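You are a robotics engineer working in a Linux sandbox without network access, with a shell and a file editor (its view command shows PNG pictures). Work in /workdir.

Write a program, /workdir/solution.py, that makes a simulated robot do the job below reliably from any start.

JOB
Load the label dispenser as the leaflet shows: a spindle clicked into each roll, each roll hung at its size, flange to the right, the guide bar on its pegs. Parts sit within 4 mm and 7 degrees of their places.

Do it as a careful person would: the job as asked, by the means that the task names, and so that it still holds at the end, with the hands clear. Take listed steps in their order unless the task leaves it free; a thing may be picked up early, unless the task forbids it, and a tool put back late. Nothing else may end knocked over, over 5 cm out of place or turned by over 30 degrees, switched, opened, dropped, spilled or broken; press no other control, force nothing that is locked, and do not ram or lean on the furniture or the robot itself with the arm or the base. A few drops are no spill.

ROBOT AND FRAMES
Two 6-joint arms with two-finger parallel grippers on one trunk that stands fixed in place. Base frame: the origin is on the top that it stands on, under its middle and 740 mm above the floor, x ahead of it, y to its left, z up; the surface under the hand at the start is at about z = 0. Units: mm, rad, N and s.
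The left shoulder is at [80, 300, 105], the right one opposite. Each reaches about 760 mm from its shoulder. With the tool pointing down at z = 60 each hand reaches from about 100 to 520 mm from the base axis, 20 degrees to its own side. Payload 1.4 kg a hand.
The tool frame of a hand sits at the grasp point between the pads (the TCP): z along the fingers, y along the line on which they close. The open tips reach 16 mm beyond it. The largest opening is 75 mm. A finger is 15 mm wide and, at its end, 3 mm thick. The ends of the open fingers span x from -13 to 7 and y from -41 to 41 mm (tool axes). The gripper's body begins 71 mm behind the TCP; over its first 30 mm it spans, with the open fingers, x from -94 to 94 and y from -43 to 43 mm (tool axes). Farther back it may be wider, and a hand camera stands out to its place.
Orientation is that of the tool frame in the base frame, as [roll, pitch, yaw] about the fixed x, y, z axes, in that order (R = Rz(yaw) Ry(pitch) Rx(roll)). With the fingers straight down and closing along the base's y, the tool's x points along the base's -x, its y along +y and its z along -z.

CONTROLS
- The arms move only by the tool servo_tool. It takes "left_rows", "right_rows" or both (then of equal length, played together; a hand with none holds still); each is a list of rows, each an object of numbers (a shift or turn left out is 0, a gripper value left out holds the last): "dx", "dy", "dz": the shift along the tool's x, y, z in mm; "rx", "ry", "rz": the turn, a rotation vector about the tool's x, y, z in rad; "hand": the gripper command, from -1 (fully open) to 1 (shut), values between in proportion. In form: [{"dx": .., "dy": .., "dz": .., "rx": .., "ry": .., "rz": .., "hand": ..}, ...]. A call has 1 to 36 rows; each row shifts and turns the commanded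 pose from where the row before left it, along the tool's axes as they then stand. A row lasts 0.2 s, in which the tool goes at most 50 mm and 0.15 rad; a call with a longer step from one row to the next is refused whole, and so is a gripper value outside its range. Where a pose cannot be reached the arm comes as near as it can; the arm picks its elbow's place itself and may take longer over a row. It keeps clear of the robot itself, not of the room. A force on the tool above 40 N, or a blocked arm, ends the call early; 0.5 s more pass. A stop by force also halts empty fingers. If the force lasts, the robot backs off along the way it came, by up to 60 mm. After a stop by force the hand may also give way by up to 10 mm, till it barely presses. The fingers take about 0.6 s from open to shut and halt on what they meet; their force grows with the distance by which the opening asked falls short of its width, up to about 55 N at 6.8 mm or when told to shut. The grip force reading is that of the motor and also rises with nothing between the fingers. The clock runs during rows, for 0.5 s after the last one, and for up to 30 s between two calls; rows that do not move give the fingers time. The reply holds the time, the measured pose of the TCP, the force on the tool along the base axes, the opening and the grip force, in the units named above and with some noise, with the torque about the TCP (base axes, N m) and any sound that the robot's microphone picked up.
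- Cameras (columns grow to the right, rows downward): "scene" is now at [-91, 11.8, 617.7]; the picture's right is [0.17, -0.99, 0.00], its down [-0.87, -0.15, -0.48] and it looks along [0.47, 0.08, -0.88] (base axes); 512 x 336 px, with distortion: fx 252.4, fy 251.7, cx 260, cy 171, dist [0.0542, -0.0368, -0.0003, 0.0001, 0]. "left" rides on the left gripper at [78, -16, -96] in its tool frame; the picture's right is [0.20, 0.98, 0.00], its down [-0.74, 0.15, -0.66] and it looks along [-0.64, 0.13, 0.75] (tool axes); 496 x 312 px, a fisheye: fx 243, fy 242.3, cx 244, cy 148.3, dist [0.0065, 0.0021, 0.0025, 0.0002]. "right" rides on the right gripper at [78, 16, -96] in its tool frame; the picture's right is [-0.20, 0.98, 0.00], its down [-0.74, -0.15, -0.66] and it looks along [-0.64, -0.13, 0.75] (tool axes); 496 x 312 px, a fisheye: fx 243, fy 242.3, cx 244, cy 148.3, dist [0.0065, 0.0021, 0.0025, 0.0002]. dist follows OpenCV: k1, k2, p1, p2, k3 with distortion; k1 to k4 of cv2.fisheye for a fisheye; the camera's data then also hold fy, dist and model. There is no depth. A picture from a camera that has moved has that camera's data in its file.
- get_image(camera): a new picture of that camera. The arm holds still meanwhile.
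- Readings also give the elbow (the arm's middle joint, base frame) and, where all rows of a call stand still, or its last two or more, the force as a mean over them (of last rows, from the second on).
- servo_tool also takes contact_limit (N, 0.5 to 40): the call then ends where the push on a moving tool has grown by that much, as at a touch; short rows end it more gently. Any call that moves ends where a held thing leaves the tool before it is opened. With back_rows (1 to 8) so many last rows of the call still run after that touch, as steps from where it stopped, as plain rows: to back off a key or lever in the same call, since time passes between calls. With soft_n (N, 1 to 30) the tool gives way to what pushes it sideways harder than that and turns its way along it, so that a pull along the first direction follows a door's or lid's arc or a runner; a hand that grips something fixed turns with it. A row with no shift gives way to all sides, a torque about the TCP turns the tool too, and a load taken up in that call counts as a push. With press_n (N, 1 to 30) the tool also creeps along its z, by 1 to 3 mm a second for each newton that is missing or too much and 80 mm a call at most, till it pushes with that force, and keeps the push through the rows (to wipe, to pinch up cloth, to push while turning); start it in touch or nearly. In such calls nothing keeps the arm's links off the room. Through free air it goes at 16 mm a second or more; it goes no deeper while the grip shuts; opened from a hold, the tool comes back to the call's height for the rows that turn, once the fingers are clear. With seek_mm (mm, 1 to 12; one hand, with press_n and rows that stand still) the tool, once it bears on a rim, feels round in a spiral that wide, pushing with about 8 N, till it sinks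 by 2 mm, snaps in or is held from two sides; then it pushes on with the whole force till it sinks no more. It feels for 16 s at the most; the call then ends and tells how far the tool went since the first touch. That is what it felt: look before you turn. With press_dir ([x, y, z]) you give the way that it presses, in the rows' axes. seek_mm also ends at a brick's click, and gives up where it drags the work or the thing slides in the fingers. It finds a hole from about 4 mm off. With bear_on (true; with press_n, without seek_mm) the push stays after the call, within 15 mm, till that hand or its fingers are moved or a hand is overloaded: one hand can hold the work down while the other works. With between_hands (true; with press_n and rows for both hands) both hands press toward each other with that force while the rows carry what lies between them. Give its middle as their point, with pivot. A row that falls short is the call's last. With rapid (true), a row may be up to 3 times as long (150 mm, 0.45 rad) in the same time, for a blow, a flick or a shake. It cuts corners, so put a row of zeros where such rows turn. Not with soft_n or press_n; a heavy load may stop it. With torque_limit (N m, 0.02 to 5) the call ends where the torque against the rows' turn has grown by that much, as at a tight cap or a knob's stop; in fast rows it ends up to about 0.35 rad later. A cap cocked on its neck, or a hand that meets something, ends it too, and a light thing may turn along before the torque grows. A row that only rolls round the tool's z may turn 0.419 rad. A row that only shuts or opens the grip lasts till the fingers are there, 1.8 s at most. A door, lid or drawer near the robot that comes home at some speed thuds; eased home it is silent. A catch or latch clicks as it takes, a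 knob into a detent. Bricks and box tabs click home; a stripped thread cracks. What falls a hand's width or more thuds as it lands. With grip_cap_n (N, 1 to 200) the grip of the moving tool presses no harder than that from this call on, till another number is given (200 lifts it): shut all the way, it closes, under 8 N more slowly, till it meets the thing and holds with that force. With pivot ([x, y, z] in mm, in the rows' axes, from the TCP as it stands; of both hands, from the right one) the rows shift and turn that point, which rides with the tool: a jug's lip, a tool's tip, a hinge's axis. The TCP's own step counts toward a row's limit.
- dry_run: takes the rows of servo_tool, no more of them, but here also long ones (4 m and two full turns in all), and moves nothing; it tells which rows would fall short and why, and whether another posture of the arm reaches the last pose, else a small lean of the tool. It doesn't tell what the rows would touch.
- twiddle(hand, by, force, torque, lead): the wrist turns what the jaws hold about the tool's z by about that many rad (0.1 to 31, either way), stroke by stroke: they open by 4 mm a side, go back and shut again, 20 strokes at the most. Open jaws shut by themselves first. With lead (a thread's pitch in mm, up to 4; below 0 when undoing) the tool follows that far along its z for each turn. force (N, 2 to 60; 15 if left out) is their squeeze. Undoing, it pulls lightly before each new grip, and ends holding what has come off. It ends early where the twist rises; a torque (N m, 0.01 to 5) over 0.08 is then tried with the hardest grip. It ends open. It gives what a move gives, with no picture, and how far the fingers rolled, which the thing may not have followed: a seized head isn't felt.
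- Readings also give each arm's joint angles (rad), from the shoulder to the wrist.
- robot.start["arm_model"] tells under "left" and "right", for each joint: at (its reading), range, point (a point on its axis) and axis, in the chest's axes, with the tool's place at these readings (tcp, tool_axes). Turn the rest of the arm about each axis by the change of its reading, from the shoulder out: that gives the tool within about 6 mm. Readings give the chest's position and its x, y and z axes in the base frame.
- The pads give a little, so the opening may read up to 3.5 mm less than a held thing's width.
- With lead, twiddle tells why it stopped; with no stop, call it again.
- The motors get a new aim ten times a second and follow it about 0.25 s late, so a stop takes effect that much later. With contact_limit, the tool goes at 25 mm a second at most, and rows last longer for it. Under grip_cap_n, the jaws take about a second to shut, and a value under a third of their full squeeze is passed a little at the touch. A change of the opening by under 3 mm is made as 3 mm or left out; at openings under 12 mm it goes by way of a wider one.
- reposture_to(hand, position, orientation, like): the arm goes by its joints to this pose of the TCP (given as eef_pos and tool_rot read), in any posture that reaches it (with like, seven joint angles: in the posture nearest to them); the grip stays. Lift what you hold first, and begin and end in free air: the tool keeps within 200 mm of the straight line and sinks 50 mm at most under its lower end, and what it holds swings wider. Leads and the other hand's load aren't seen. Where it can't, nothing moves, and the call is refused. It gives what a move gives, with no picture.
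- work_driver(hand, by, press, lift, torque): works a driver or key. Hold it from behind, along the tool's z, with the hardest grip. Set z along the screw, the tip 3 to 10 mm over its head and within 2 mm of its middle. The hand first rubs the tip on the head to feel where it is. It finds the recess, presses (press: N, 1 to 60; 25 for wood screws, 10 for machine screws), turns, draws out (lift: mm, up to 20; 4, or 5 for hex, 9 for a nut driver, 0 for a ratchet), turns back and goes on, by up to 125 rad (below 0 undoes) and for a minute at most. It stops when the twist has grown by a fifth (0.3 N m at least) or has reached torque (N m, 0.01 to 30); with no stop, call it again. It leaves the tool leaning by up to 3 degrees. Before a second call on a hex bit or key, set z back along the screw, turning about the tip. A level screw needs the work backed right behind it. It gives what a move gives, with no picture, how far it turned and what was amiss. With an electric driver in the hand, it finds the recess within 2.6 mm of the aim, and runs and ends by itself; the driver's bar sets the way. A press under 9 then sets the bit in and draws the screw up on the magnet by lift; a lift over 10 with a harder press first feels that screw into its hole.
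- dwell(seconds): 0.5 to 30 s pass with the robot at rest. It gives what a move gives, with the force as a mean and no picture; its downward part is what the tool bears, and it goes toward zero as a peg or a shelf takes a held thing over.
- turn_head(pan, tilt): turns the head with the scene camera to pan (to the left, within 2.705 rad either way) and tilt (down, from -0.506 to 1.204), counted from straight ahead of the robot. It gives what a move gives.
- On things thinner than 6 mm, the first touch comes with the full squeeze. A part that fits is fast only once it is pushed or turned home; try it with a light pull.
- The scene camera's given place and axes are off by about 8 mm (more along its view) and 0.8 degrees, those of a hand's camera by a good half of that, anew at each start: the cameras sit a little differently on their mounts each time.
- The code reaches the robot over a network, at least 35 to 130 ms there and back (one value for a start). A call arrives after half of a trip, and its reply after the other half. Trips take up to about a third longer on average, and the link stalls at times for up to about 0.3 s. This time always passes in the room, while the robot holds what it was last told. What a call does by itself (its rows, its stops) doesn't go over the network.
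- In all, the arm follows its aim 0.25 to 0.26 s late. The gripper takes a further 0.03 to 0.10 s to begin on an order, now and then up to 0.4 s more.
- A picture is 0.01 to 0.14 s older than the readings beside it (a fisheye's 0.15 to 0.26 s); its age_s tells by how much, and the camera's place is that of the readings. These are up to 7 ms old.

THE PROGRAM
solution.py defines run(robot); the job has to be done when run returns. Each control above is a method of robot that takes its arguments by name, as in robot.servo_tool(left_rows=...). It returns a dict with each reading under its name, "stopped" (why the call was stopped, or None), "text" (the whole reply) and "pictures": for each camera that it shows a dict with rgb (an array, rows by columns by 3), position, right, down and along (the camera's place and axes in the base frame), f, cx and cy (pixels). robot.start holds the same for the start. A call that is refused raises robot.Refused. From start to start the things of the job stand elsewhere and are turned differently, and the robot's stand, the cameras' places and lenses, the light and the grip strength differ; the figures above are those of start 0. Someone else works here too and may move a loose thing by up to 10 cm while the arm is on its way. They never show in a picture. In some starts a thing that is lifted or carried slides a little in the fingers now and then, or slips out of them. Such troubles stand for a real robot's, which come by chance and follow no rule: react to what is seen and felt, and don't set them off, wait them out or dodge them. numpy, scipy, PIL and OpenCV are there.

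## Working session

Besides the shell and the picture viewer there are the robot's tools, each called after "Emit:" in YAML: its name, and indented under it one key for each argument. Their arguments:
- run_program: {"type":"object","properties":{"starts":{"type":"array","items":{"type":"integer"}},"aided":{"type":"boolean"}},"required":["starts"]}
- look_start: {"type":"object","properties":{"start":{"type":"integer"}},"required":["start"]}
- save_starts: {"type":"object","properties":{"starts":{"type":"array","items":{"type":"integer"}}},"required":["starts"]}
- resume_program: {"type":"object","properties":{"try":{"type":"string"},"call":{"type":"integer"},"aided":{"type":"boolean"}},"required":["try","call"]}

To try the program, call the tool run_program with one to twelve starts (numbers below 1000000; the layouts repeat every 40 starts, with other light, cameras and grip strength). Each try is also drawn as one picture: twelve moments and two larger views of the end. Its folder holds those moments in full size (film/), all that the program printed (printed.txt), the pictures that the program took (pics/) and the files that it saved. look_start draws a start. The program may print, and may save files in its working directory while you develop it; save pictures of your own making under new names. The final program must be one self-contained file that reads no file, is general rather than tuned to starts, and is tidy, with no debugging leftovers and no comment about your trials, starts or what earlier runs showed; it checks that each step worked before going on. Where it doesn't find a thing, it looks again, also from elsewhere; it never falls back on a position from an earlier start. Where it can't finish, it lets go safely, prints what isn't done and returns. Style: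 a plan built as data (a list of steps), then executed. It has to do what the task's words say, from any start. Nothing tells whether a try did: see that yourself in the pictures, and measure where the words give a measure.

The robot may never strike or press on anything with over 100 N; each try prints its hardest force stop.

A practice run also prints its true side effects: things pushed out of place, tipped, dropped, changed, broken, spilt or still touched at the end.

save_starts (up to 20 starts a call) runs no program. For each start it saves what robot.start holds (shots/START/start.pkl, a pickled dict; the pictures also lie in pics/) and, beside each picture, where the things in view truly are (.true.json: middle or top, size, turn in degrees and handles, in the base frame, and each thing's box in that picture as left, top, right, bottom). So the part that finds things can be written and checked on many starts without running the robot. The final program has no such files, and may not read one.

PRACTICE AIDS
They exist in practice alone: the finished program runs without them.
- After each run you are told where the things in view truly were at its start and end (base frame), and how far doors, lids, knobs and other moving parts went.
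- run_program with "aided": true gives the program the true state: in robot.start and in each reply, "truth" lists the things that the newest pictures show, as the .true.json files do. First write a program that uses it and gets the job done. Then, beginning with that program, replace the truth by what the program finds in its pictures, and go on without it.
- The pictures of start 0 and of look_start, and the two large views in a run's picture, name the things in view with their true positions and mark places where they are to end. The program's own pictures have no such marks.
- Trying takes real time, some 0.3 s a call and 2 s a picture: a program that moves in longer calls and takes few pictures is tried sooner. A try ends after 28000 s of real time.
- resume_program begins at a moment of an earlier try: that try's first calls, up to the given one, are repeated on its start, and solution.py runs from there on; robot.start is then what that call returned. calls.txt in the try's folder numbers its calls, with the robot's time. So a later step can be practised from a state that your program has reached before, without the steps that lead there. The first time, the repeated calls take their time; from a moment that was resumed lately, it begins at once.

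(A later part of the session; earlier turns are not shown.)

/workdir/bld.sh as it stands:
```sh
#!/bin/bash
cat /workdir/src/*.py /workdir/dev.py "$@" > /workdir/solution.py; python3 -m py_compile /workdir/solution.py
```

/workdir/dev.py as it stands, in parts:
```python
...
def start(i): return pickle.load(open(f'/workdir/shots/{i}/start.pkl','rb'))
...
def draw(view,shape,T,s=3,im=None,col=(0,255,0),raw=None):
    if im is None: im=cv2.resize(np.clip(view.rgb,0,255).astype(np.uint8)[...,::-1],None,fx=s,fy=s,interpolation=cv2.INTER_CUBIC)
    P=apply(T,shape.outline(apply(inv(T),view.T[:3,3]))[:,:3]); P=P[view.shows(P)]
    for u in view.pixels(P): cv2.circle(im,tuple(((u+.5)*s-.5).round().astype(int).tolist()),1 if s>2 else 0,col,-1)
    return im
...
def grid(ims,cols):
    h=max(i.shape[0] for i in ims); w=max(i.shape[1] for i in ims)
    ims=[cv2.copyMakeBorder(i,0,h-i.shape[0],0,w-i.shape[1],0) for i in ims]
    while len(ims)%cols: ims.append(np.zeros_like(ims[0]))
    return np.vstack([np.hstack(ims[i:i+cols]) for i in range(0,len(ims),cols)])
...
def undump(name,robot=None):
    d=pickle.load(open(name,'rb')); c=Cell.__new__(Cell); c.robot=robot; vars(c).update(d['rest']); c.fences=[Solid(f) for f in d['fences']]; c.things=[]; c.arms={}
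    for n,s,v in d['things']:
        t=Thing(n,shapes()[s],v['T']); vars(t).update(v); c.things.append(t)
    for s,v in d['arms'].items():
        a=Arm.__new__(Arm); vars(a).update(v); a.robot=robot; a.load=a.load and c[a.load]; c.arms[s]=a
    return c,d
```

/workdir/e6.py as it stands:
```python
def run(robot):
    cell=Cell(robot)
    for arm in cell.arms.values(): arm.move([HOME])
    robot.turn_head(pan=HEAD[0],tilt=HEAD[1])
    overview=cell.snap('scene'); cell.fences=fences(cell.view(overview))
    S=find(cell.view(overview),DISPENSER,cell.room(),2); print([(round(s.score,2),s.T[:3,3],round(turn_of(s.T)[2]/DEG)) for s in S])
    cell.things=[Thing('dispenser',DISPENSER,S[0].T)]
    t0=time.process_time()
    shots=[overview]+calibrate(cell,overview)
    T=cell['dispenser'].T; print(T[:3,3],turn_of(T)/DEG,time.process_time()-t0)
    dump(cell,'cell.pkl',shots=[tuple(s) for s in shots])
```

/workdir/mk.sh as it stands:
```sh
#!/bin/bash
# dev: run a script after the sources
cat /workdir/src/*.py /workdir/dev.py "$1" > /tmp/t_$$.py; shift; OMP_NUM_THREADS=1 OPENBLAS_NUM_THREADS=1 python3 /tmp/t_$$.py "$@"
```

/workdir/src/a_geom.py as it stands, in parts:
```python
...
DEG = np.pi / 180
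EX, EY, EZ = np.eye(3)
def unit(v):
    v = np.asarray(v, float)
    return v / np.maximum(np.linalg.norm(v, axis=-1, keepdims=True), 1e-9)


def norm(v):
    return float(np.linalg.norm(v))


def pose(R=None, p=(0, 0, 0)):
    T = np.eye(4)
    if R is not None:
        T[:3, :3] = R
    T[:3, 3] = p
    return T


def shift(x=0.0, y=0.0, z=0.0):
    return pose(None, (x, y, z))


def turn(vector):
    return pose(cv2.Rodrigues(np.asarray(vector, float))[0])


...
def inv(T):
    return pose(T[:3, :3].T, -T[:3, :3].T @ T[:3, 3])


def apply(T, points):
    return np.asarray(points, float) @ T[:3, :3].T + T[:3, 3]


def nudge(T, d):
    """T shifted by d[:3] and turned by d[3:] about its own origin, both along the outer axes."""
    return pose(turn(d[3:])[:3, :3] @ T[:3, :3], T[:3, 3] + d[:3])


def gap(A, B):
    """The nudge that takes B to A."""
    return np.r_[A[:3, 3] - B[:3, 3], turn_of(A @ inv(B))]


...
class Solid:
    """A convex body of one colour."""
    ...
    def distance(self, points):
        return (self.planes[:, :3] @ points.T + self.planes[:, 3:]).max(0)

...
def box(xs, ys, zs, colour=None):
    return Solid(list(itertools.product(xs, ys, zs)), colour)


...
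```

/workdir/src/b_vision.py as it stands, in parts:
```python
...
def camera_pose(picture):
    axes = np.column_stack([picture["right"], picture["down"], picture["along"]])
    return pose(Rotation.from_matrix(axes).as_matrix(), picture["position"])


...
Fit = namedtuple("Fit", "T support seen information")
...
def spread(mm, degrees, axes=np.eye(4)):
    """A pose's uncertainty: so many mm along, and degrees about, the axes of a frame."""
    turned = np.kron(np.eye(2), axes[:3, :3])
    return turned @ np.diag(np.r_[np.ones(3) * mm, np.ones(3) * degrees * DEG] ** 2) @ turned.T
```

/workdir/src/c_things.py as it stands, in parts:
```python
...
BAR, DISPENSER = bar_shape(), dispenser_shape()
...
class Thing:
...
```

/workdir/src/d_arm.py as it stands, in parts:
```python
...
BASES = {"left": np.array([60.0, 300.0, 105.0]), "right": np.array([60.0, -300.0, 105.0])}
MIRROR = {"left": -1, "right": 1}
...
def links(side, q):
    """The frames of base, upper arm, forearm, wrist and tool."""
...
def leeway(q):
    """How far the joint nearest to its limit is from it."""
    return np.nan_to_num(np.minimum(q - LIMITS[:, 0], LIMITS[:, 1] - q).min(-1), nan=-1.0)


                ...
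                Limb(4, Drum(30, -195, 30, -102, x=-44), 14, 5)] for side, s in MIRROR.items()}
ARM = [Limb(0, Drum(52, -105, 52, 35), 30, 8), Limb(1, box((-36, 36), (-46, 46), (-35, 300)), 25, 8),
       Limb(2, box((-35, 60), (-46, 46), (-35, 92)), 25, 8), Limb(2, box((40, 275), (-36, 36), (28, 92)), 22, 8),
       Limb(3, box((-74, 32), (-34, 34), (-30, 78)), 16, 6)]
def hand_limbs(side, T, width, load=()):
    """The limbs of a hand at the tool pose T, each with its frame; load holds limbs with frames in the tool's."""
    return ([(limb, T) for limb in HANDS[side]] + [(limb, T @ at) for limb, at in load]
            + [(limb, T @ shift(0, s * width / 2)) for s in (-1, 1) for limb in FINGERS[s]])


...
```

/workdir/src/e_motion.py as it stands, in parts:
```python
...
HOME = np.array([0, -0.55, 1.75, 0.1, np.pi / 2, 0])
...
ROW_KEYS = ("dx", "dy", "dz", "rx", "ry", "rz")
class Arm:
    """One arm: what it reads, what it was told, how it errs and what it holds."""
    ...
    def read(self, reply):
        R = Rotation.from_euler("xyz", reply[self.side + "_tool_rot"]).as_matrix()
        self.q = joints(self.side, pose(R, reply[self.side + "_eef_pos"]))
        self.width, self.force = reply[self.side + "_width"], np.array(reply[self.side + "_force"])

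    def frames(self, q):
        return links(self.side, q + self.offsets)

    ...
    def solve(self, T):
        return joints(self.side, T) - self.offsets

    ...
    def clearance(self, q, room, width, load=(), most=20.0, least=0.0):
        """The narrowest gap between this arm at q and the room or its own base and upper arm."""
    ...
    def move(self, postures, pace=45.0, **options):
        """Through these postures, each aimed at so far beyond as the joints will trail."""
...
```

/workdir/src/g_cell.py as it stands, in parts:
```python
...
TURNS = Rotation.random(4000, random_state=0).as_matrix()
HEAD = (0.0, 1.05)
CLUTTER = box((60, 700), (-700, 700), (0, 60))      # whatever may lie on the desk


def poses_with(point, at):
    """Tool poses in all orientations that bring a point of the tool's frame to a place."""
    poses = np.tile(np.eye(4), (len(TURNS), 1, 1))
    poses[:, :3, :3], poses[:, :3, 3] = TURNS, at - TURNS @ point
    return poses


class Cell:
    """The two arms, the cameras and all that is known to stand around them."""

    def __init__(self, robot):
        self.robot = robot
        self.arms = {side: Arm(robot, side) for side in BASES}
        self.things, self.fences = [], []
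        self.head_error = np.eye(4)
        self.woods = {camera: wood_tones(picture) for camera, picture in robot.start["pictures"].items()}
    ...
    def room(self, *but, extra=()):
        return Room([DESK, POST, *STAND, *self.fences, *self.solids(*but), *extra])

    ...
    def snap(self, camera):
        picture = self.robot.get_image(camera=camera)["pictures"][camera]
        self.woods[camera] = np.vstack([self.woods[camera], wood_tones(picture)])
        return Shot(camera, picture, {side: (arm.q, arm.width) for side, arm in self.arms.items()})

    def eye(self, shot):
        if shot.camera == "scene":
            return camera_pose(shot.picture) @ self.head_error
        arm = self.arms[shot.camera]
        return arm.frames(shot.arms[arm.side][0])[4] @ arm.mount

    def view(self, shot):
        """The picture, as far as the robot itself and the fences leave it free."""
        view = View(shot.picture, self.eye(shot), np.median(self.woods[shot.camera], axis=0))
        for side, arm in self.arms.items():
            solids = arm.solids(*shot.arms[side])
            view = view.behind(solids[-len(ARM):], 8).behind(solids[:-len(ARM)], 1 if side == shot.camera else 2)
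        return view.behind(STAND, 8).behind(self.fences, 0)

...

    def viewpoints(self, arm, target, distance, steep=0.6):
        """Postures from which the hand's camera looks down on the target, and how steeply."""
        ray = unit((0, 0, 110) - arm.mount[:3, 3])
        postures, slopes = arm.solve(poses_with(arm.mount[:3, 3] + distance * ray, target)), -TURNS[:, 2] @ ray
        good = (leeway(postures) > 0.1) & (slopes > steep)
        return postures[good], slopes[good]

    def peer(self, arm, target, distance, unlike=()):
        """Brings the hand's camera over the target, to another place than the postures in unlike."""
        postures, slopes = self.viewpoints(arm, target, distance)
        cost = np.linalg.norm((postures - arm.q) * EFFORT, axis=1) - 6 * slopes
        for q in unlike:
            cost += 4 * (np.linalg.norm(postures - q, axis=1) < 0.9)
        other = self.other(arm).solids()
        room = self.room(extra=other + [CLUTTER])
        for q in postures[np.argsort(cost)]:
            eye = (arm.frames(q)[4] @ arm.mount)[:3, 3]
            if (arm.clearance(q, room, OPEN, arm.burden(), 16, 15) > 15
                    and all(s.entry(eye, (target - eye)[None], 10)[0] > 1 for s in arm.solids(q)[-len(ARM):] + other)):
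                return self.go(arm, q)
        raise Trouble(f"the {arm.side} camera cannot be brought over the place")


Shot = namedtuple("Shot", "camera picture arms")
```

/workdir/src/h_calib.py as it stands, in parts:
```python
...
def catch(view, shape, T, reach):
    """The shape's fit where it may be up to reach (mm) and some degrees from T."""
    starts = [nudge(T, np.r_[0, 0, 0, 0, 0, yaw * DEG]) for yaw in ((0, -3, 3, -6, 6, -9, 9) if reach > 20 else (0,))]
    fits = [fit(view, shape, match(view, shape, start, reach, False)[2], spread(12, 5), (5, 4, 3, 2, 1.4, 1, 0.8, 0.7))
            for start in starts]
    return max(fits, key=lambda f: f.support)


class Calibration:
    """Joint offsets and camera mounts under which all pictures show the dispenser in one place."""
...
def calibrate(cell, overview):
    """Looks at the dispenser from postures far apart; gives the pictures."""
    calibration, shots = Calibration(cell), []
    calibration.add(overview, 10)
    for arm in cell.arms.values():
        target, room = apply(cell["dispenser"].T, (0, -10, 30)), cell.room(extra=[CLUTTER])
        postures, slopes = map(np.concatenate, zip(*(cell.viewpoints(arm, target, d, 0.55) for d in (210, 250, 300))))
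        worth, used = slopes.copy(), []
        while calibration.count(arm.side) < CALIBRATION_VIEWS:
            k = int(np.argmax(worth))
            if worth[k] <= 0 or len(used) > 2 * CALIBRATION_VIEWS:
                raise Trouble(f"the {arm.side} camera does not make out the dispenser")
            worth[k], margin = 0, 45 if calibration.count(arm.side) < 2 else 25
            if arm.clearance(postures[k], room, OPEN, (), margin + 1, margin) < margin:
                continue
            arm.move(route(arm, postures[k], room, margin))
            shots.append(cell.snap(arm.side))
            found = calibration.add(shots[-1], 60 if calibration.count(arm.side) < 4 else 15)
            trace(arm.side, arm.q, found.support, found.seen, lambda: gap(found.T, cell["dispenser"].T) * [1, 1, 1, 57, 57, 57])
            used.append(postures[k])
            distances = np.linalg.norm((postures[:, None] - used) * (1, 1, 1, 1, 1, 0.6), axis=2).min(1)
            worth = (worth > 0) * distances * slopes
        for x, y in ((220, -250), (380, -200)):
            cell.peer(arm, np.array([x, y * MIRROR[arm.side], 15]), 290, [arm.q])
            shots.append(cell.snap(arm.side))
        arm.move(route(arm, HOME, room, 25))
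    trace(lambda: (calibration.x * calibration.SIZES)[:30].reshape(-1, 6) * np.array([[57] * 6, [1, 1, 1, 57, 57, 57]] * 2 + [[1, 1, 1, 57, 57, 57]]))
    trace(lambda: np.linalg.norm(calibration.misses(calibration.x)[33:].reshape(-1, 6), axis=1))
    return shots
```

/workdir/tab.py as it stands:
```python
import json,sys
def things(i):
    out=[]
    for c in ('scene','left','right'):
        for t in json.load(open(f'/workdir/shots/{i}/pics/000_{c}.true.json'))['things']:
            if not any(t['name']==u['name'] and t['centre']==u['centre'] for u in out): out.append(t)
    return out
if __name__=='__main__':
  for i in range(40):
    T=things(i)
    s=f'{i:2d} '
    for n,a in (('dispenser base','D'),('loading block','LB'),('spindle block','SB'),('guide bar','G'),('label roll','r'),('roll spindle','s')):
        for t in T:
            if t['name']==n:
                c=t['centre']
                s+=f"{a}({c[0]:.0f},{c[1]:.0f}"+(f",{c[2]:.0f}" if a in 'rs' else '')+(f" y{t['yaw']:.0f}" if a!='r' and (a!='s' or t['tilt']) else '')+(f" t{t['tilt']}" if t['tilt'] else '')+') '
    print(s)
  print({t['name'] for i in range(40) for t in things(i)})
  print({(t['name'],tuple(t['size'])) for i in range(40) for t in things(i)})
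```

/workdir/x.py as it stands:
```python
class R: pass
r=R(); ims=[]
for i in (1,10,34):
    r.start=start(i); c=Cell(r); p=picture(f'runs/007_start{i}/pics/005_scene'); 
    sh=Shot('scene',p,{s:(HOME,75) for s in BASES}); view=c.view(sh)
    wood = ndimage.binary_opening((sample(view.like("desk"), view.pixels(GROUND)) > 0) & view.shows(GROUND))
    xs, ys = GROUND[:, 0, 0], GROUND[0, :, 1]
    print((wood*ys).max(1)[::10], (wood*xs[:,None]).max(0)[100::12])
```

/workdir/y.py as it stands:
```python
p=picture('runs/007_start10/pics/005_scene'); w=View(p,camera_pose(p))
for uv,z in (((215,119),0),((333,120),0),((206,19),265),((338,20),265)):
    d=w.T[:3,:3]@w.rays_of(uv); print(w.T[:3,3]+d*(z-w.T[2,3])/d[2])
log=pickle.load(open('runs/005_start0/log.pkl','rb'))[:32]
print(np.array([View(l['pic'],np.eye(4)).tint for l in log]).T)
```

```bash
cd /workdir && python3 - <<'E'
p='src/g_cell.py'; s=open(p).read()
s=s.replace("CLUTTER = box((60, 700), (-700, 700), (0, 60))      # whatever may lie on the desk","CLUTTER = [box((190, 700), (-700, 700), (0, 55)), box((60, 190), (-190, 190), (0, 55))]    # whatever may lie about")
s=s.replace("other + [CLUTTER]","other + CLUTTER")
open(p,'w').write(s)
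p='src/h_calib.py'; s=open(p).read()
s=s.replace("extra=[CLUTTER]","extra=CLUTTER")
open(p,'w').write(s)
E
cat > mock.py <<'E'
class Mock:
    """kinematic stand-in: readings follow the rows exactly"""
    def __init__(s,i):
        s.start=start(i); s.t=0; s.calls=0; s.pics=0
        s.T={k:pose(Rotation.from_euler('xyz',s.start[k+'_tool_rot']).as_matrix(),s.start[k+'_eef_pos']) for k in BASES}; s.w={k:75. for k in BASES}
    def reply(s):
        r=dict(stopped=None,text='',time_s=s.t)
        for k,T in s.T.items(): r.update({k+'_tool_rot':Rotation.from_matrix(T[:3,:3]).as_euler('xyz'),k+'_eef_pos':T[:3,3].copy(),k+'_width':s.w[k],k+'_force':[0,0,0]})
        return r
    def servo_tool(s,left_rows=(),right_rows=(),**o):
        for k,rows in (('left',left_rows),('right',right_rows)):
            for r in rows:
                d=np.array([r.get(x,0) for x in ROW_KEYS]); s.T[k]=s.T[k]@nudge(np.eye(4),d)
                if 'hand' in r: s.w[k]=(1-r['hand'])*37.5
        s.t+=.5+.2*max(len(left_rows),len(right_rows)); s.calls+=1
        return s.reply()
    def get_image(s,camera): s.pics+=1; return dict(pictures=s.start['pictures'])
    def turn_head(s,**k): pass
E
cat mock.py > x.py; cat >> x.py <<'E'
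sys.path.insert(0,'/workdir')
from tab import things as alltruth
def add(self,shot,reach): self.records.append((shot,np.eye(4),np.zeros((6,6)))); return Fit(np.eye(4),1.,1.,None)
Calibration.add=add
def trace(*a): 
    if a[0] in BASES: print(a[0],a[1])
for i in (0,34):
    r=Mock(i); c=Cell(r); t=[t for t in alltruth(i) if t['name']=='dispenser base'][0]
    c.things=[Thing('dispenser',DISPENSER,shift(*t['centre'][:2])@turn(t['yaw']*DEG*EZ))]
    c.fences=[Solid([(450+d,y,z) for y in (-700,300) for d,z in ((0,0),(137,275),(300,275),(300,0))]),box((-400,900),(520,900),(0,900)),box((660,900),(-900,900),(0,900))]
    for a in c.arms.values(): a.move([HOME])
    t0=time.time(); calibrate(c,c.snap('scene')); print(r.t,r.calls,r.pics,time.time()-t0)
E
./mk.sh x.py
```

```text
Traceback (most recent call last):
  File "/tmp/t_2734.py", line 1079, in <module>
    t0=time.time(); calibrate(c,c.snap('scene')); print(r.t,r.calls,r.pics,time.time()-t0)
                    ~~~~~~~~~^^^^^^^^^^^^^^^^^^^
  File "/tmp/t_2734.py", line 994, in calibrate
    arm.move(route(arm, postures[k], room, margin))
             ~~~~~^^^^^^^^^^^^^^^^^^^^^^^^^^^^^^^^
  File "/tmp/t_2734.py", line 715, in route
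    raise Trouble(f"the {arm.side} arm has no free way")
Trouble: the left arm has no free way
```

```bash
cd /workdir && python3 - <<'E'
s=open('x.py').read()
s=s.replace("for i in (0,34):","""_route=route
def route(arm,goal,room,margin):
    try: return _route(arm,goal,room,margin)
    except Trouble:
        print(arm.q,goal)
        for f in np.linspace(0,1,9):
            q=arm.q+(goal-arm.q)*f
            fr=arm.frames(q); L=hand_limbs(arm.side,fr[4],75)+[(l,fr[l.link]) for l in ARM[1:]]
            d=np.array([[s.distance(apply(T,l.points)).min()-l.room for s in room.solids] for l,T in L])
            print(fr[4][:3,3],round(arm.clearance(q,room,75,(),99,-99)),np.unravel_index(d.argmin(),d.shape),d.min())
        raise
for i in (0,34):""")
open('y.py','w').write(s)
E
./mk.sh y.py 2>&1 | head -12
```

```text
[-0.   -0.56  1.75  0.1   1.58 -0.  ] [0.2  0.03 1.78 1.33 0.89 1.04]
[390.61 302.03 496.93] 40 (np.int64(10), np.int64(3)) 40.28065908610485
[415.17 273.26 434.79] 41 (np.int64(10), np.int64(3)) 41.30385717497386
[423.42 244.26 373.95] 43 (np.int64(10), np.int64(3)) 42.58462081790609
[417.13 216.44 318.42] 44 (np.int64(10), np.int64(3)) 44.11603371983497
[399.25 190.85 271.38] 46 (np.int64(10), np.int64(3)) 45.88982604615284
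[373.52 168.14 234.86] 48 (np.int64(10), np.int64(3)) 47.89641908092462
[343.97 148.53 209.59] 48 (np.int64(10), np.int64(32)) 47.630113645170894
[314.48 131.78 195.01] 47 (np.int64(10), np.int64(32)) 46.728221754776655
[288.31 117.37 189.47] 46 (np.int64(10), np.int64(32)) 45.86461814422108
Traceback (most recent call last):
  File "/tmp/t_2753.py", line 1090, in <module>
```

```bash
cd /workdir && sed -i 's/Limb(1, box((-36, 36), (-46, 46), (-35, 300)), 25, 8)/Limb(1, box((-36, 36), (-46, 46), (25, 300)), 25, 8)/' src/d_arm.py && ./mk.sh x.py && ./bld.sh e6.py
```

```text
left [ 0.52 -0.11  1.93  1.1   1.23  1.78]
left [ 1.21 -0.18  1.76  1.29  1.84 -1.87]
left [0.96 0.49 1.2  1.43 1.68 0.11]
left [-0.01 -0.77  2.62  0.79  0.69  1.41]
left [0.22 0.39 1.64 1.35 0.8  0.64]
left [ 0.7  -0.85  2.42  0.86  1.33 -1.89]
left [0.75 0.32 1.45 1.38 1.55 1.43]Traceback (most recent call last):
  File "/tmp/t_2772.py", line 1079, in <module>
    t0=time.time(); calibrate(c,c.snap('scene')); print(r.t,r.calls,r.pics,time.time()-t0)
                    ~~~~~~~~~^^^^^^^^^^^^^^^^^^^
  File "/tmp/t_2772.py", line 1002, in calibrate
    cell.peer(arm, np.array([x, y * MIRROR[arm.side], 15]), 290, [arm.q])
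    ~~~~~~~~~^^^^^^^^^^^^^^^^^^^^^^^^^^^^^^^^^^^^^^^^^^^^^^^^^^^^^^^^^^^^
  File "/tmp/t_2772.py", line 923, in peer
    raise Trouble(f"the {arm.side} camera cannot be brought over the place")
Trouble: the left camera cannot be brought over the place
```

```bash
cd /workdir && python3 - <<'E'
p='src/g_cell.py'; s=open(p).read()
old=s[s.index('TURNS = '):s.index('HEAD = ')]
s=s.replace(old,'''TURNS = Rotation.random(6000, random_state=0).as_matrix()
SIGHTS = np.random.default_rng(0).uniform((-0.6, -0.5, 0.8), (0.6, -0.15, 1.2), (len(TURNS), 3))
''')
old=s[s.index('def poses_with'):s.index('class Cell')]
s=s.replace(old,'''def poses_with(points, at):
    """Tool poses in all orientations, each of which brings its point of the tool's frame to a place."""
    poses = np.tile(np.eye(4), (len(TURNS), 1, 1))
    poses[:, :3, :3], poses[:, :3, 3] = TURNS, at - (TURNS @ points[..., None])[..., 0]
    return poses


''')
old=s[s.index('    def viewpoints'):s.index('    def peer')]
s=s.replace(old,'''    def viewpoints(self, arm, target, distance):
        """Postures from which the hand's camera sees the target over the fingers, and how good each view is."""
        rays = unit(SIGHTS * (1, 1, 0) + EZ) @ arm.mount[:3, :3].T
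        postures = arm.solve(poses_with(arm.mount[:3, 3] + distance * SIGHTS[:, 2:] * rays, target))
        slopes = -(TURNS[:, 2] * rays).sum(1)
        good = (leeway(postures) > 0.1) & (slopes > 0.55)
        return postures[good], (slopes - 0.3 * SIGHTS[:, 0] ** 2)[good]

''')
open(p,'w').write(s)
p='src/h_calib.py'; s=open(p).read()
s=s.replace("""        for x, y in ((220, -250), (380, -200)):
            cell.peer(arm, np.array([x, y * MIRROR[arm.side], 15]), 290, [arm.q])
            shots.append(cell.snap(arm.side))
""","")
s=s.replace("map(np.concatenate, zip(*(cell.viewpoints(arm, target, d, 0.55) for d in (210, 250, 300))))","cell.viewpoints(arm, target, 250)")
open(p,'w').write(s)
E
./mk.sh x.py && ./bld.sh e6.py
```

```text
left [0.47 0.18 1.52 1.32 1.24 1.29]
left [ 1.23 -0.09  1.91  0.91  1.92 -1.89]
left [ 0.87 -0.7   2.58  0.24  1.56  1.49]
left [ 0.81  0.42  1.09  1.42  1.33 -1.62]
left [ 0.05 -0.29  2.52  0.08  0.25  1.01]
left [ 0.3  -0.36  2.26  0.74  1.05  1.71]
left [ 0.23  0.4   1.51  1.43  0.38 -0.25]
right [0.64 0.44 1.23 1.27 1.24 1.18]
right [ 1.29 -0.49  2.36  0.32  1.78 -1.91]
right [ 0.83 -0.55  2.71 -0.12  1.68  1.82]
right [ 1.3   0.78  0.92  1.44  2.07 -1.05]
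right [ 0.23 -0.41  2.44  1.01  0.67  1.52]
right [ 1.31  0.16  1.74  1.18  1.79 -1.48]
right [ 1.06 -0.08  1.88  0.83  1.7   1.74]
109.10000000000001 21 15 0.3727240562438965
left [0.11 0.   1.7  1.43 1.21 0.92]
left [ 1.21  0.03  1.75  1.38  2.15 -1.39]
left [-0.15 -0.97  2.67  0.85  1.09  1.82]
left [-0.73 -0.4   2.41  1.23  0.57  0.85]
left [ 0.9  -0.21  1.87  1.22  1.94  1.7 ]
left [ 0.45 -0.12  1.92  1.4   1.05 -1.11]
left [ 0.83 -0.65  2.39  0.75  1.72 -0.98]
right [0.67 0.45 1.21 1.22 1.05 1.67]
right [ 1.28  0.29  1.49  1.    1.62 -1.96]
right [ 1.15 -0.35  2.8  -0.59  1.89  1.8 ]
right [ 1.12  0.84  0.63  1.41  1.52 -0.45]
right [ 0.67  0.06  2.23 -0.27  0.84  1.66]
right [1.38 0.16 1.66 0.63 2.14 1.49]
right [ 1.32 -0.03  2.34 -0.25  1.7  -1.54]
97.10000000000001 21 15 0.3576781749725342
```

Emit:
run_program:
  starts: [0,21]

```text
start 0: the program crashed; ended at 89 s after 36 calls; force stops 0; side effects: none; picture: runs/010_start0/film.png
truly, at the start (base frame, mm): dispenser base middle [290.0, 24.0, 32.0], turned -86.0 degrees; label roll middle [257.0, 266.0, 28.0], turned -78.0 degrees; label roll middle [432.0, 170.0, 10.0], turned 10.0 degrees; label roll middle [179.0, 250.0, 28.0], turned 22.0 degrees; guide bar middle [156.0, 67.0, 6.0], turned 112.0 degrees; roll spindle middle [299.0, -214.0, 15.0], turned 105.0 degrees; roll spindle middle [429.0, -271.0, 15.0], turned -68.0 degrees; roll spindle middle [427.0, -34.0, 15.0], turned -33.0 degrees; cone holder middle [400.0, -322.0, 21.0], turned -90.0 degrees; cone holder middle [315.0, -322.0, 21.0], turned -90.0 degrees; cone dish middle [399.0, -405.0, 6.0], turned -90.0 degrees; loading block middle [257.0, 266.0, 9.0], turned -78.0 degrees; cone dish middle [307.0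, -405.0, 6.0], turned -90.0 degrees; cone holder middle [230.0, -322.0, 21.0], turned -90.0 degrees; spindle block middle [310.0, -150.0, 9.0], turned -90.0 degrees; cone dish middle [215.0, -405.0, 6.0], turned -90.0 degrees
truly, at the end (base frame, mm): dispenser base middle [287.0, 94.0, 32.0], turned -85.0 degrees; label roll middle [257.0, 266.0, 28.0], turned -78.0 degrees; label roll middle [432.0, 170.0, 10.0], turned 10.0 degrees; label roll middle [179.0, 250.0, 28.0], turned 22.0 degrees; guide bar middle [156.0, 67.0, 6.0], turned 112.0 degrees; roll spindle middle [299.0, -214.0, 15.0], turned 105.0 degrees; roll spindle middle [429.0, -271.0, 15.0], turned -68.0 degrees; roll spindle middle [427.0, -34.0, 15.0], turned -33.0 degrees; label dispenser leaflet middle [579.0, 30.0, 133.0], turned -89.0 degrees; loading block middle [257.0, 266.0, 9.0], turned -78.0 degrees; spindle block middle [310.0, -150.0, 9.0], turned -90.0 degrees
[(0.76, array([294.48,  32.68,  -0.12]), -85)]
left [0.44 0.17 1.52 1.32 1.24 1.26] 0.64 0.65 [ 9.4  -9.46  9.2  -1.34 -1.88  0.05]
left [ 1.21 -0.1   1.93  0.91  1.9  -1.9 ] 0.67 0.98 [  7.61 -10.51   6.81  -0.37  -0.58   0.29]
left [ 0.83 -0.71  2.57  0.26  1.53  1.46] 0.74 0.58 [ 1.79 85.62 -1.85 -0.09 -0.54 -0.88]
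left [ 0.07 -0.09  2.31  0.5   0.8   1.54] 0.5 0.7 [11.04  5.12 -0.33  0.1   2.58  0.56]
left [ 0.8   0.4   1.1   1.42  1.33 -1.63] 0.29 0.79 [-16.14   3.28  14.08   2.54   3.42  -1.99]
left [ 1.1   0.24  1.66  1.14  1.79 -0.03] 0.35 0.77 [-12.98  19.29  -1.39  -2.95  -0.89  -1.31]
left [ 0.86 -0.13  1.95  0.89  1.76  1.62] 0.38 0.76 [ 6.77 15.06  0.87 -2.75 -3.89 -0.46]
left [ 0.52  0.36  1.31  1.41  1.17 -0.08] 0.25 0.79 [-17.28  24.92  -3.64   7.1   11.63   1.84]
left [ 1.22  0.35  1.47  1.39  1.87 -1.14] 0.43 0.88 [-5.69  5.    5.92  0.06 -0.91 -0.78]
left [ 0.46 -0.03  1.94  0.8   0.71  0.16] 0.25 0.84 [-13.59   4.63  -6.1   -1.03   3.03  -1.61]
left [ 0.72 -0.49  2.38  0.55  1.34 -1.86] 0.37 0.96 [-10.98  21.    -9.66   2.98   1.83  -1.82]
left [ 0.31 -0.23  2.19  1.26  0.8   1.52] 0.27 0.82 [-19.93  20.05   0.63  -0.92   9.35  -0.5 ]
left [ 0.73 -0.7   2.34  1.02  1.29  1.92] 0.3 0.76 [-4.25 17.95  4.58 -7.41  1.92 -2.62]
left [1.01 0.4  1.23 1.4  1.78 1.22] 0.35 0.97 [ 0.05 14.99 -4.3  -1.42 -3.51 -0.36]
left [0.04 0.63 1.46 1.41 0.61 1.04] 0.39 0.96 [-20.96  -2.99   8.62   1.54   1.73  -0.95]
Traceback (most recent call last):
  File "solution.py", line 1057, in run
    shots=[overview]+calibrate(cell,overview)
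                     ~~~~~~~~~^^^^^^^^^^^^^^^
  File "solution.py", line 992, in calibrate
    raise Trouble(f"the {arm.side} camera does not make out the dispenser")
<run_path>.Trouble: the left camera does not make out the dispenser

start 21: the program ran to its end; ended at 119 s after 38 calls; force stops 0; side effects: none; picture: runs/010_start21/film.png
truly, at the start (base frame, mm): dispenser base middle [312.0, 43.0, 32.0], turned -125.0 degrees; label roll middle [238.0, 288.0, 28.0], turned -101.0 degrees; label roll middle [316.0, 273.0, 28.0], turned -51.0 degrees; label roll middle [159.0, 302.0, 28.0], turned -1.0 degrees; guide bar middle [142.0, 93.0, 6.0], turned -82.0 degrees; roll spindle middle [130.0, -210.0, 15.0], turned -159.0 degrees; roll spindle middle [235.0, -229.0, 15.0], turned -133.0 degrees; roll spindle middle [368.0, -257.0, 15.0], turned 174.0 degrees; cone holder middle [400.0, -322.0, 21.0], turned -90.0 degrees; cone holder middle [315.0, -322.0, 21.0], turned -90.0 degrees; cone dish middle [399.0, -405.0, 6.0], turned -90.0 degrees; cone dish middle [307.0, -405.0, 6.0], turned -90.0 degrees; loading block middle [238.0, 288.0, 9.0], turned -101.0 degrees; cone holder middle [230.0, -322.0, 21.0], turned -90.0 degrees; spindle block middle [310.0, -150.0, 9.0], turned -90.0 degrees; cone dish middle [215.0, -405.0, 6.0], turned -90.0 degrees
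truly, at the end (base frame, mm): dispenser base middle [312.0, 43.0, 32.0], turned -125.0 degrees; label roll middle [238.0, 288.0, 28.0], turned -101.0 degrees; label roll middle [316.0, 273.0, 28.0], turned -51.0 degrees; label roll middle [159.0, 302.0, 28.0], turned -1.0 degrees; guide bar middle [142.0, 93.0, 6.0], turned -82.0 degrees; roll spindle middle [130.0, -210.0, 15.0], turned -159.0 degrees; roll spindle middle [235.0, -229.0, 15.0], turned -133.0 degrees; roll spindle middle [368.0, -257.0, 15.0], turned 174.0 degrees
[(0.74, array([326.02,  39.69,  -0.1 ]), -126)]
left [0.34 0.28 1.38 1.38 1.23 1.15] 0.61 0.63 [ 7.31  0.15 -3.58  1.43 -2.73 -1.1 ]
left [ 1.2   0.11  1.77  1.05  1.99 -1.67] 0.66 0.71 [ 3.3  -2.65  4.86  0.52 -0.14  0.63]
left [ 0.09 -0.96  2.69  0.7   0.89  1.9 ] 0.61 0.9 [ 3.43  3.12 -2.99  0.38 -0.99  0.14]
left [ 1.1  -0.59  2.6   0.15  2.28  1.87] 0.58 0.63 [2.34 6.35 1.16 0.98 0.71 0.18]
left [ 0.51 -0.19  2.06  0.7   1.45  1.82] 0.59 0.85 [ 1.93  1.09 -0.2  -0.26  0.26 -0.01]
left [ 0.72 -0.56  2.31  0.47  1.44 -1.89] 0.69 0.74 [ 2.42 -0.17 -0.38 -0.03 -0.08 -0.02]
left [ 0.65  0.34  1.3   1.4   1.39 -0.6 ] 0.67 0.85 [-1.24  0.1   0.81 -0.88  0.75  0.19]
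right [ 1.29  0.49  1.31  1.38  1.94 -1.95] 0.7 0.79 [ 14.24 -27.39 -10.07  -5.17   2.63   2.17]
right [ 0.44 -0.14  2.13  0.51  0.92  1.76] 0.68 0.84 [-13.54  -3.23 -10.21   0.23   3.7   -2.15]
right [0.62 0.56 1.04 1.33 1.23 1.17] 0.66 0.97 [-1.71 -2.33  0.96  0.42  1.06  0.53]
right [ 1.12 -0.39  2.57  0.06  1.64 -1.85] 0.68 0.76 [ 1.    4.55 -0.6   0.57 -0.32 -0.35]
right [ 0.78 -0.4   2.63 -0.18  1.64  1.78] 0.7 0.94 [ 2.32 -2.42 -2.17 -0.2  -0.15 -0.57]
right [ 1.34  0.3   1.75  0.69  2.28 -1.15] 0.66 0.88 [-1.44  0.14  1.03  0.    0.15 -0.23]
right [1.02 0.02 1.79 0.82 1.67 1.69] 0.65 0.84 [ 0.95  0.16 -0.88  0.17  0.46 -0.24]
[[ -4.46   0.27   0.96   0.79  -2.63   0.43]
 [ -2.94   0.66  -1.87  -0.16   0.08  -0.06]
 [  2.1    0.56  -0.69  -4.89   0.18   2.02]
 [  3.09   0.32 -10.43  -0.22   0.04   0.23]
 [ 11.89  -8.82  -3.66  -0.09  -1.33  -2.86]]
[2.22 4.76 4.41 1.98 2.57 3.86 4.37 4.82 3.88 3.37 6.5  3.46 4.53 3.09 2.98]
[332.35  48.42  -0.1 ] [  -0.32   -0.37 -122.55] 7.526053450000001
```

```bash
cd /workdir && cat > x.py <<'E'
class R: pass
c,d=undump('runs/010_start21/cell.pkl'); shots=[Shot(*s) for s in d['shots']]
r=R(); r.start=start(21); nominal={s:Arm(r,s).mount for s in BASES}
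ims=[]; recs=[]
for sh in shots:
    w=c.view(sh); f=catch(w,DISPENSER,c['dispenser'].T,10); recs.append((sh,inv(w.T)@f.T,f))
    sd=np.sqrt(np.diag(np.linalg.inv(f.information)))*[1,1,1,57,57,57]
    if sh.camera!='scene':
        a=c.arms[sh.camera]; q=sh.arms[sh.camera][0]; e=gap(links(a.side,q)[4]@nominal[a.side],camera_pose(sh.picture))*[1,1,1,57,57,57]
    else: e=0
    print(sh.camera,round(f.support,2),gap(f.T,c['dispenser'].T)*[1,1,1,57,57,57],sd,np.abs(e).max().round(2))
    ims.append(draw(w,DISPENSER,f.T,1))
cv2.imwrite('v/a.png',grid(ims[:12],4))
D=shift(312,43)@turn(-125*DEG*EZ)
for a in c.arms.values(): a.mount=nominal[a.side]
c['dispenser'].T=D
for floor in ((.3,.1),(.5,.3),(1,.5)):
    for a in c.arms.values(): a.mount=nominal[a.side]
    c['dispenser'].T=D
    cal=Calibration(c); cal.records=[(sh,s,np.linalg.cholesky(np.linalg.inv(np.linalg.inv(f.information)+spread(*floor))).T) for sh,s,f in recs]
    o=least_squares(cal.misses,cal.x); x=o.x*cal.SIZES
    print(o.nfev,x[:30].reshape(-1,6)*np.array([[57] * 6, [1, 1, 1, 57, 57, 57]] * 2 + [[1, 1, 1, 57, 57, 57]]),x[30:]*[1,1,57]); print(np.linalg.norm(o.fun[33:].reshape(-1,6),axis=1))
    J=o.jac; print(np.sqrt(np.diag(np.linalg.inv(J.T@J)))*cal.SIZES*np.where(cal.SIZES<1.1,57,1))
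E
./mk.sh x.py
```

```text
scene 0.64 [-0.72 -0.58  1.44 -0.8  -0.44 -0.48] [1.7  0.52 2.36 0.49 0.7  0.28] 0
left 0.6 [-1.14 -1.57 -0.37 -0.32  0.33 -0.28] [0.22 0.2  0.64 0.3  0.29 0.14] 0.18
left 0.66 [-0.47 -0.97  0.86  0.04  0.64  0.03] [0.15 0.16 0.42 0.21 0.21 0.09] 0.32
left 0.61 [-0.18  0.13 -0.48 -0.06 -0.27  0.02] [0.24 0.25 0.38 0.28 0.29 0.16] 0.2
left 0.58 [-0.77  0.48  0.44  0.3   0.25  0.14] [0.28 0.21 0.33 0.24 0.28 0.12] 0.45
left 0.59 [ 1.07  0.72 -0.06 -0.09  0.15  0.06] [0.12 0.13 0.34 0.2  0.21 0.07] 0.16
left 0.69 [ 1.47 -0.15 -0.91  0.14 -0.21  0.21] [0.19 0.3  0.39 0.22 0.24 0.1 ] 0.27
left 0.67 [-0.72 -0.15  0.58 -0.62  0.42  0.26] [0.13 0.23 0.3  0.23 0.2  0.1 ] 0.24
right 0.7 [-0.3   0.44 -0.11  0.15  0.79  0.21] [0.14 0.12 0.34 0.18 0.23 0.07] 0.67
right 0.68 [-0.31 -0.22 -0.07  0.71  0.38 -0.09] [0.17 0.24 0.48 0.21 0.25 0.09] 0.5
right 0.66 [-2.11  1.66  1.08  0.71  0.69  0.25] [0.12 0.13 0.31 0.18 0.2  0.07] 0.21
right 0.68 [ 0.63  0.84 -0.79  0.32 -0.06 -0.15] [0.12 0.22 0.28 0.13 0.15 0.07] 0.4
right 0.7 [ 0.84 -0.8  -1.07 -0.25  0.09 -0.33] [0.19 0.14 0.3  0.16 0.23 0.08] 0.64
right 0.66 [-0.87 -0.25  0.79  0.02  0.18 -0.13] [0.14 0.16 0.29 0.15 0.18 0.06] 0.43
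right 0.65 [ 0.63  0.32 -0.75  0.15  0.45 -0.22] [0.31 0.16 0.41 0.25 0.37 0.15] 0.55
17 [[-4.43  0.4   0.79  0.95 -2.53  0.2 ]
 [-2.91  0.59 -2.08 -0.14  0.05 -0.03]
 [ 2.14  0.31 -0.38 -5.23  0.21  2.17]
 [ 2.97  0.11 -9.99 -0.23  0.06  0.25]
 [12.32 -8.31 -4.6  -0.06 -1.43 -2.57]] [20.41  6.22  2.32]
[2.34 5.22 5.36 2.13 2.71 4.15 4.48 5.57 3.49 2.83 6.16 2.62 4.09 3.04 3.04]
[0.09 0.13 0.15 0.14 0.08 0.47 0.41 1.04 0.42 0.09 0.09 0.46 0.08 0.12 0.14 0.1  0.08 0.47 0.36 1.06 0.4  0.08 0.07 0.46 4.84 5.33 2.8  0.43 0.39 0.25 0.44 0.45 0.1 ]
11 [[-4.52  0.42  0.77  0.96 -2.56  0.28]
 [-2.63  0.82 -1.99 -0.12 -0.01 -0.05]
 [ 2.15  0.35 -0.43 -5.22  0.3   2.18]
 [ 3.17  0.3  -9.86 -0.2   0.02  0.25]
 [ 9.5  -7.32 -4.21  0.   -1.25 -2.21]] [20.68  6.29  2.33]
[2.64 3.55 3.75 1.52 1.97 2.78 2.98 3.61 2.08 1.74 4.26 1.83 2.86 2.17 2.19]
[0.13 0.18 0.21 0.19 0.11 0.48 0.64 1.11 0.61 0.12 0.14 0.46 0.11 0.18 0.21 0.16 0.11 0.48 0.6  1.14 0.62 0.11 0.13 0.46 5.25 5.55 2.87 0.44 0.42 0.37 0.61 0.62 0.16]
10 [[-4.41  0.42  0.77  0.91 -2.44  0.27]
 [-2.65  0.68 -2.   -0.13  0.01 -0.04]
 [ 2.16  0.32 -0.45 -5.16  0.36  2.19]
 [ 3.16  0.35 -9.53 -0.2  -0.01  0.25]
 [ 6.07 -5.94 -3.67  0.07 -1.03 -1.67]] [20.79  6.08  2.24]
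[2.7  2.22 2.35 1.04 1.41 1.52 1.82 2.14 1.38 0.99 2.49 1.13 1.81 1.26 1.36]
[0.21 0.26 0.31 0.29 0.17 0.51 0.92 1.26 1.01 0.17 0.19 0.46 0.17 0.29 0.34 0.26 0.18 0.51 0.9  1.29 1.02 0.16 0.18 0.46 5.69 5.84 3.03 0.46 0.44 0.5  0.98 1.03 0.24]
```

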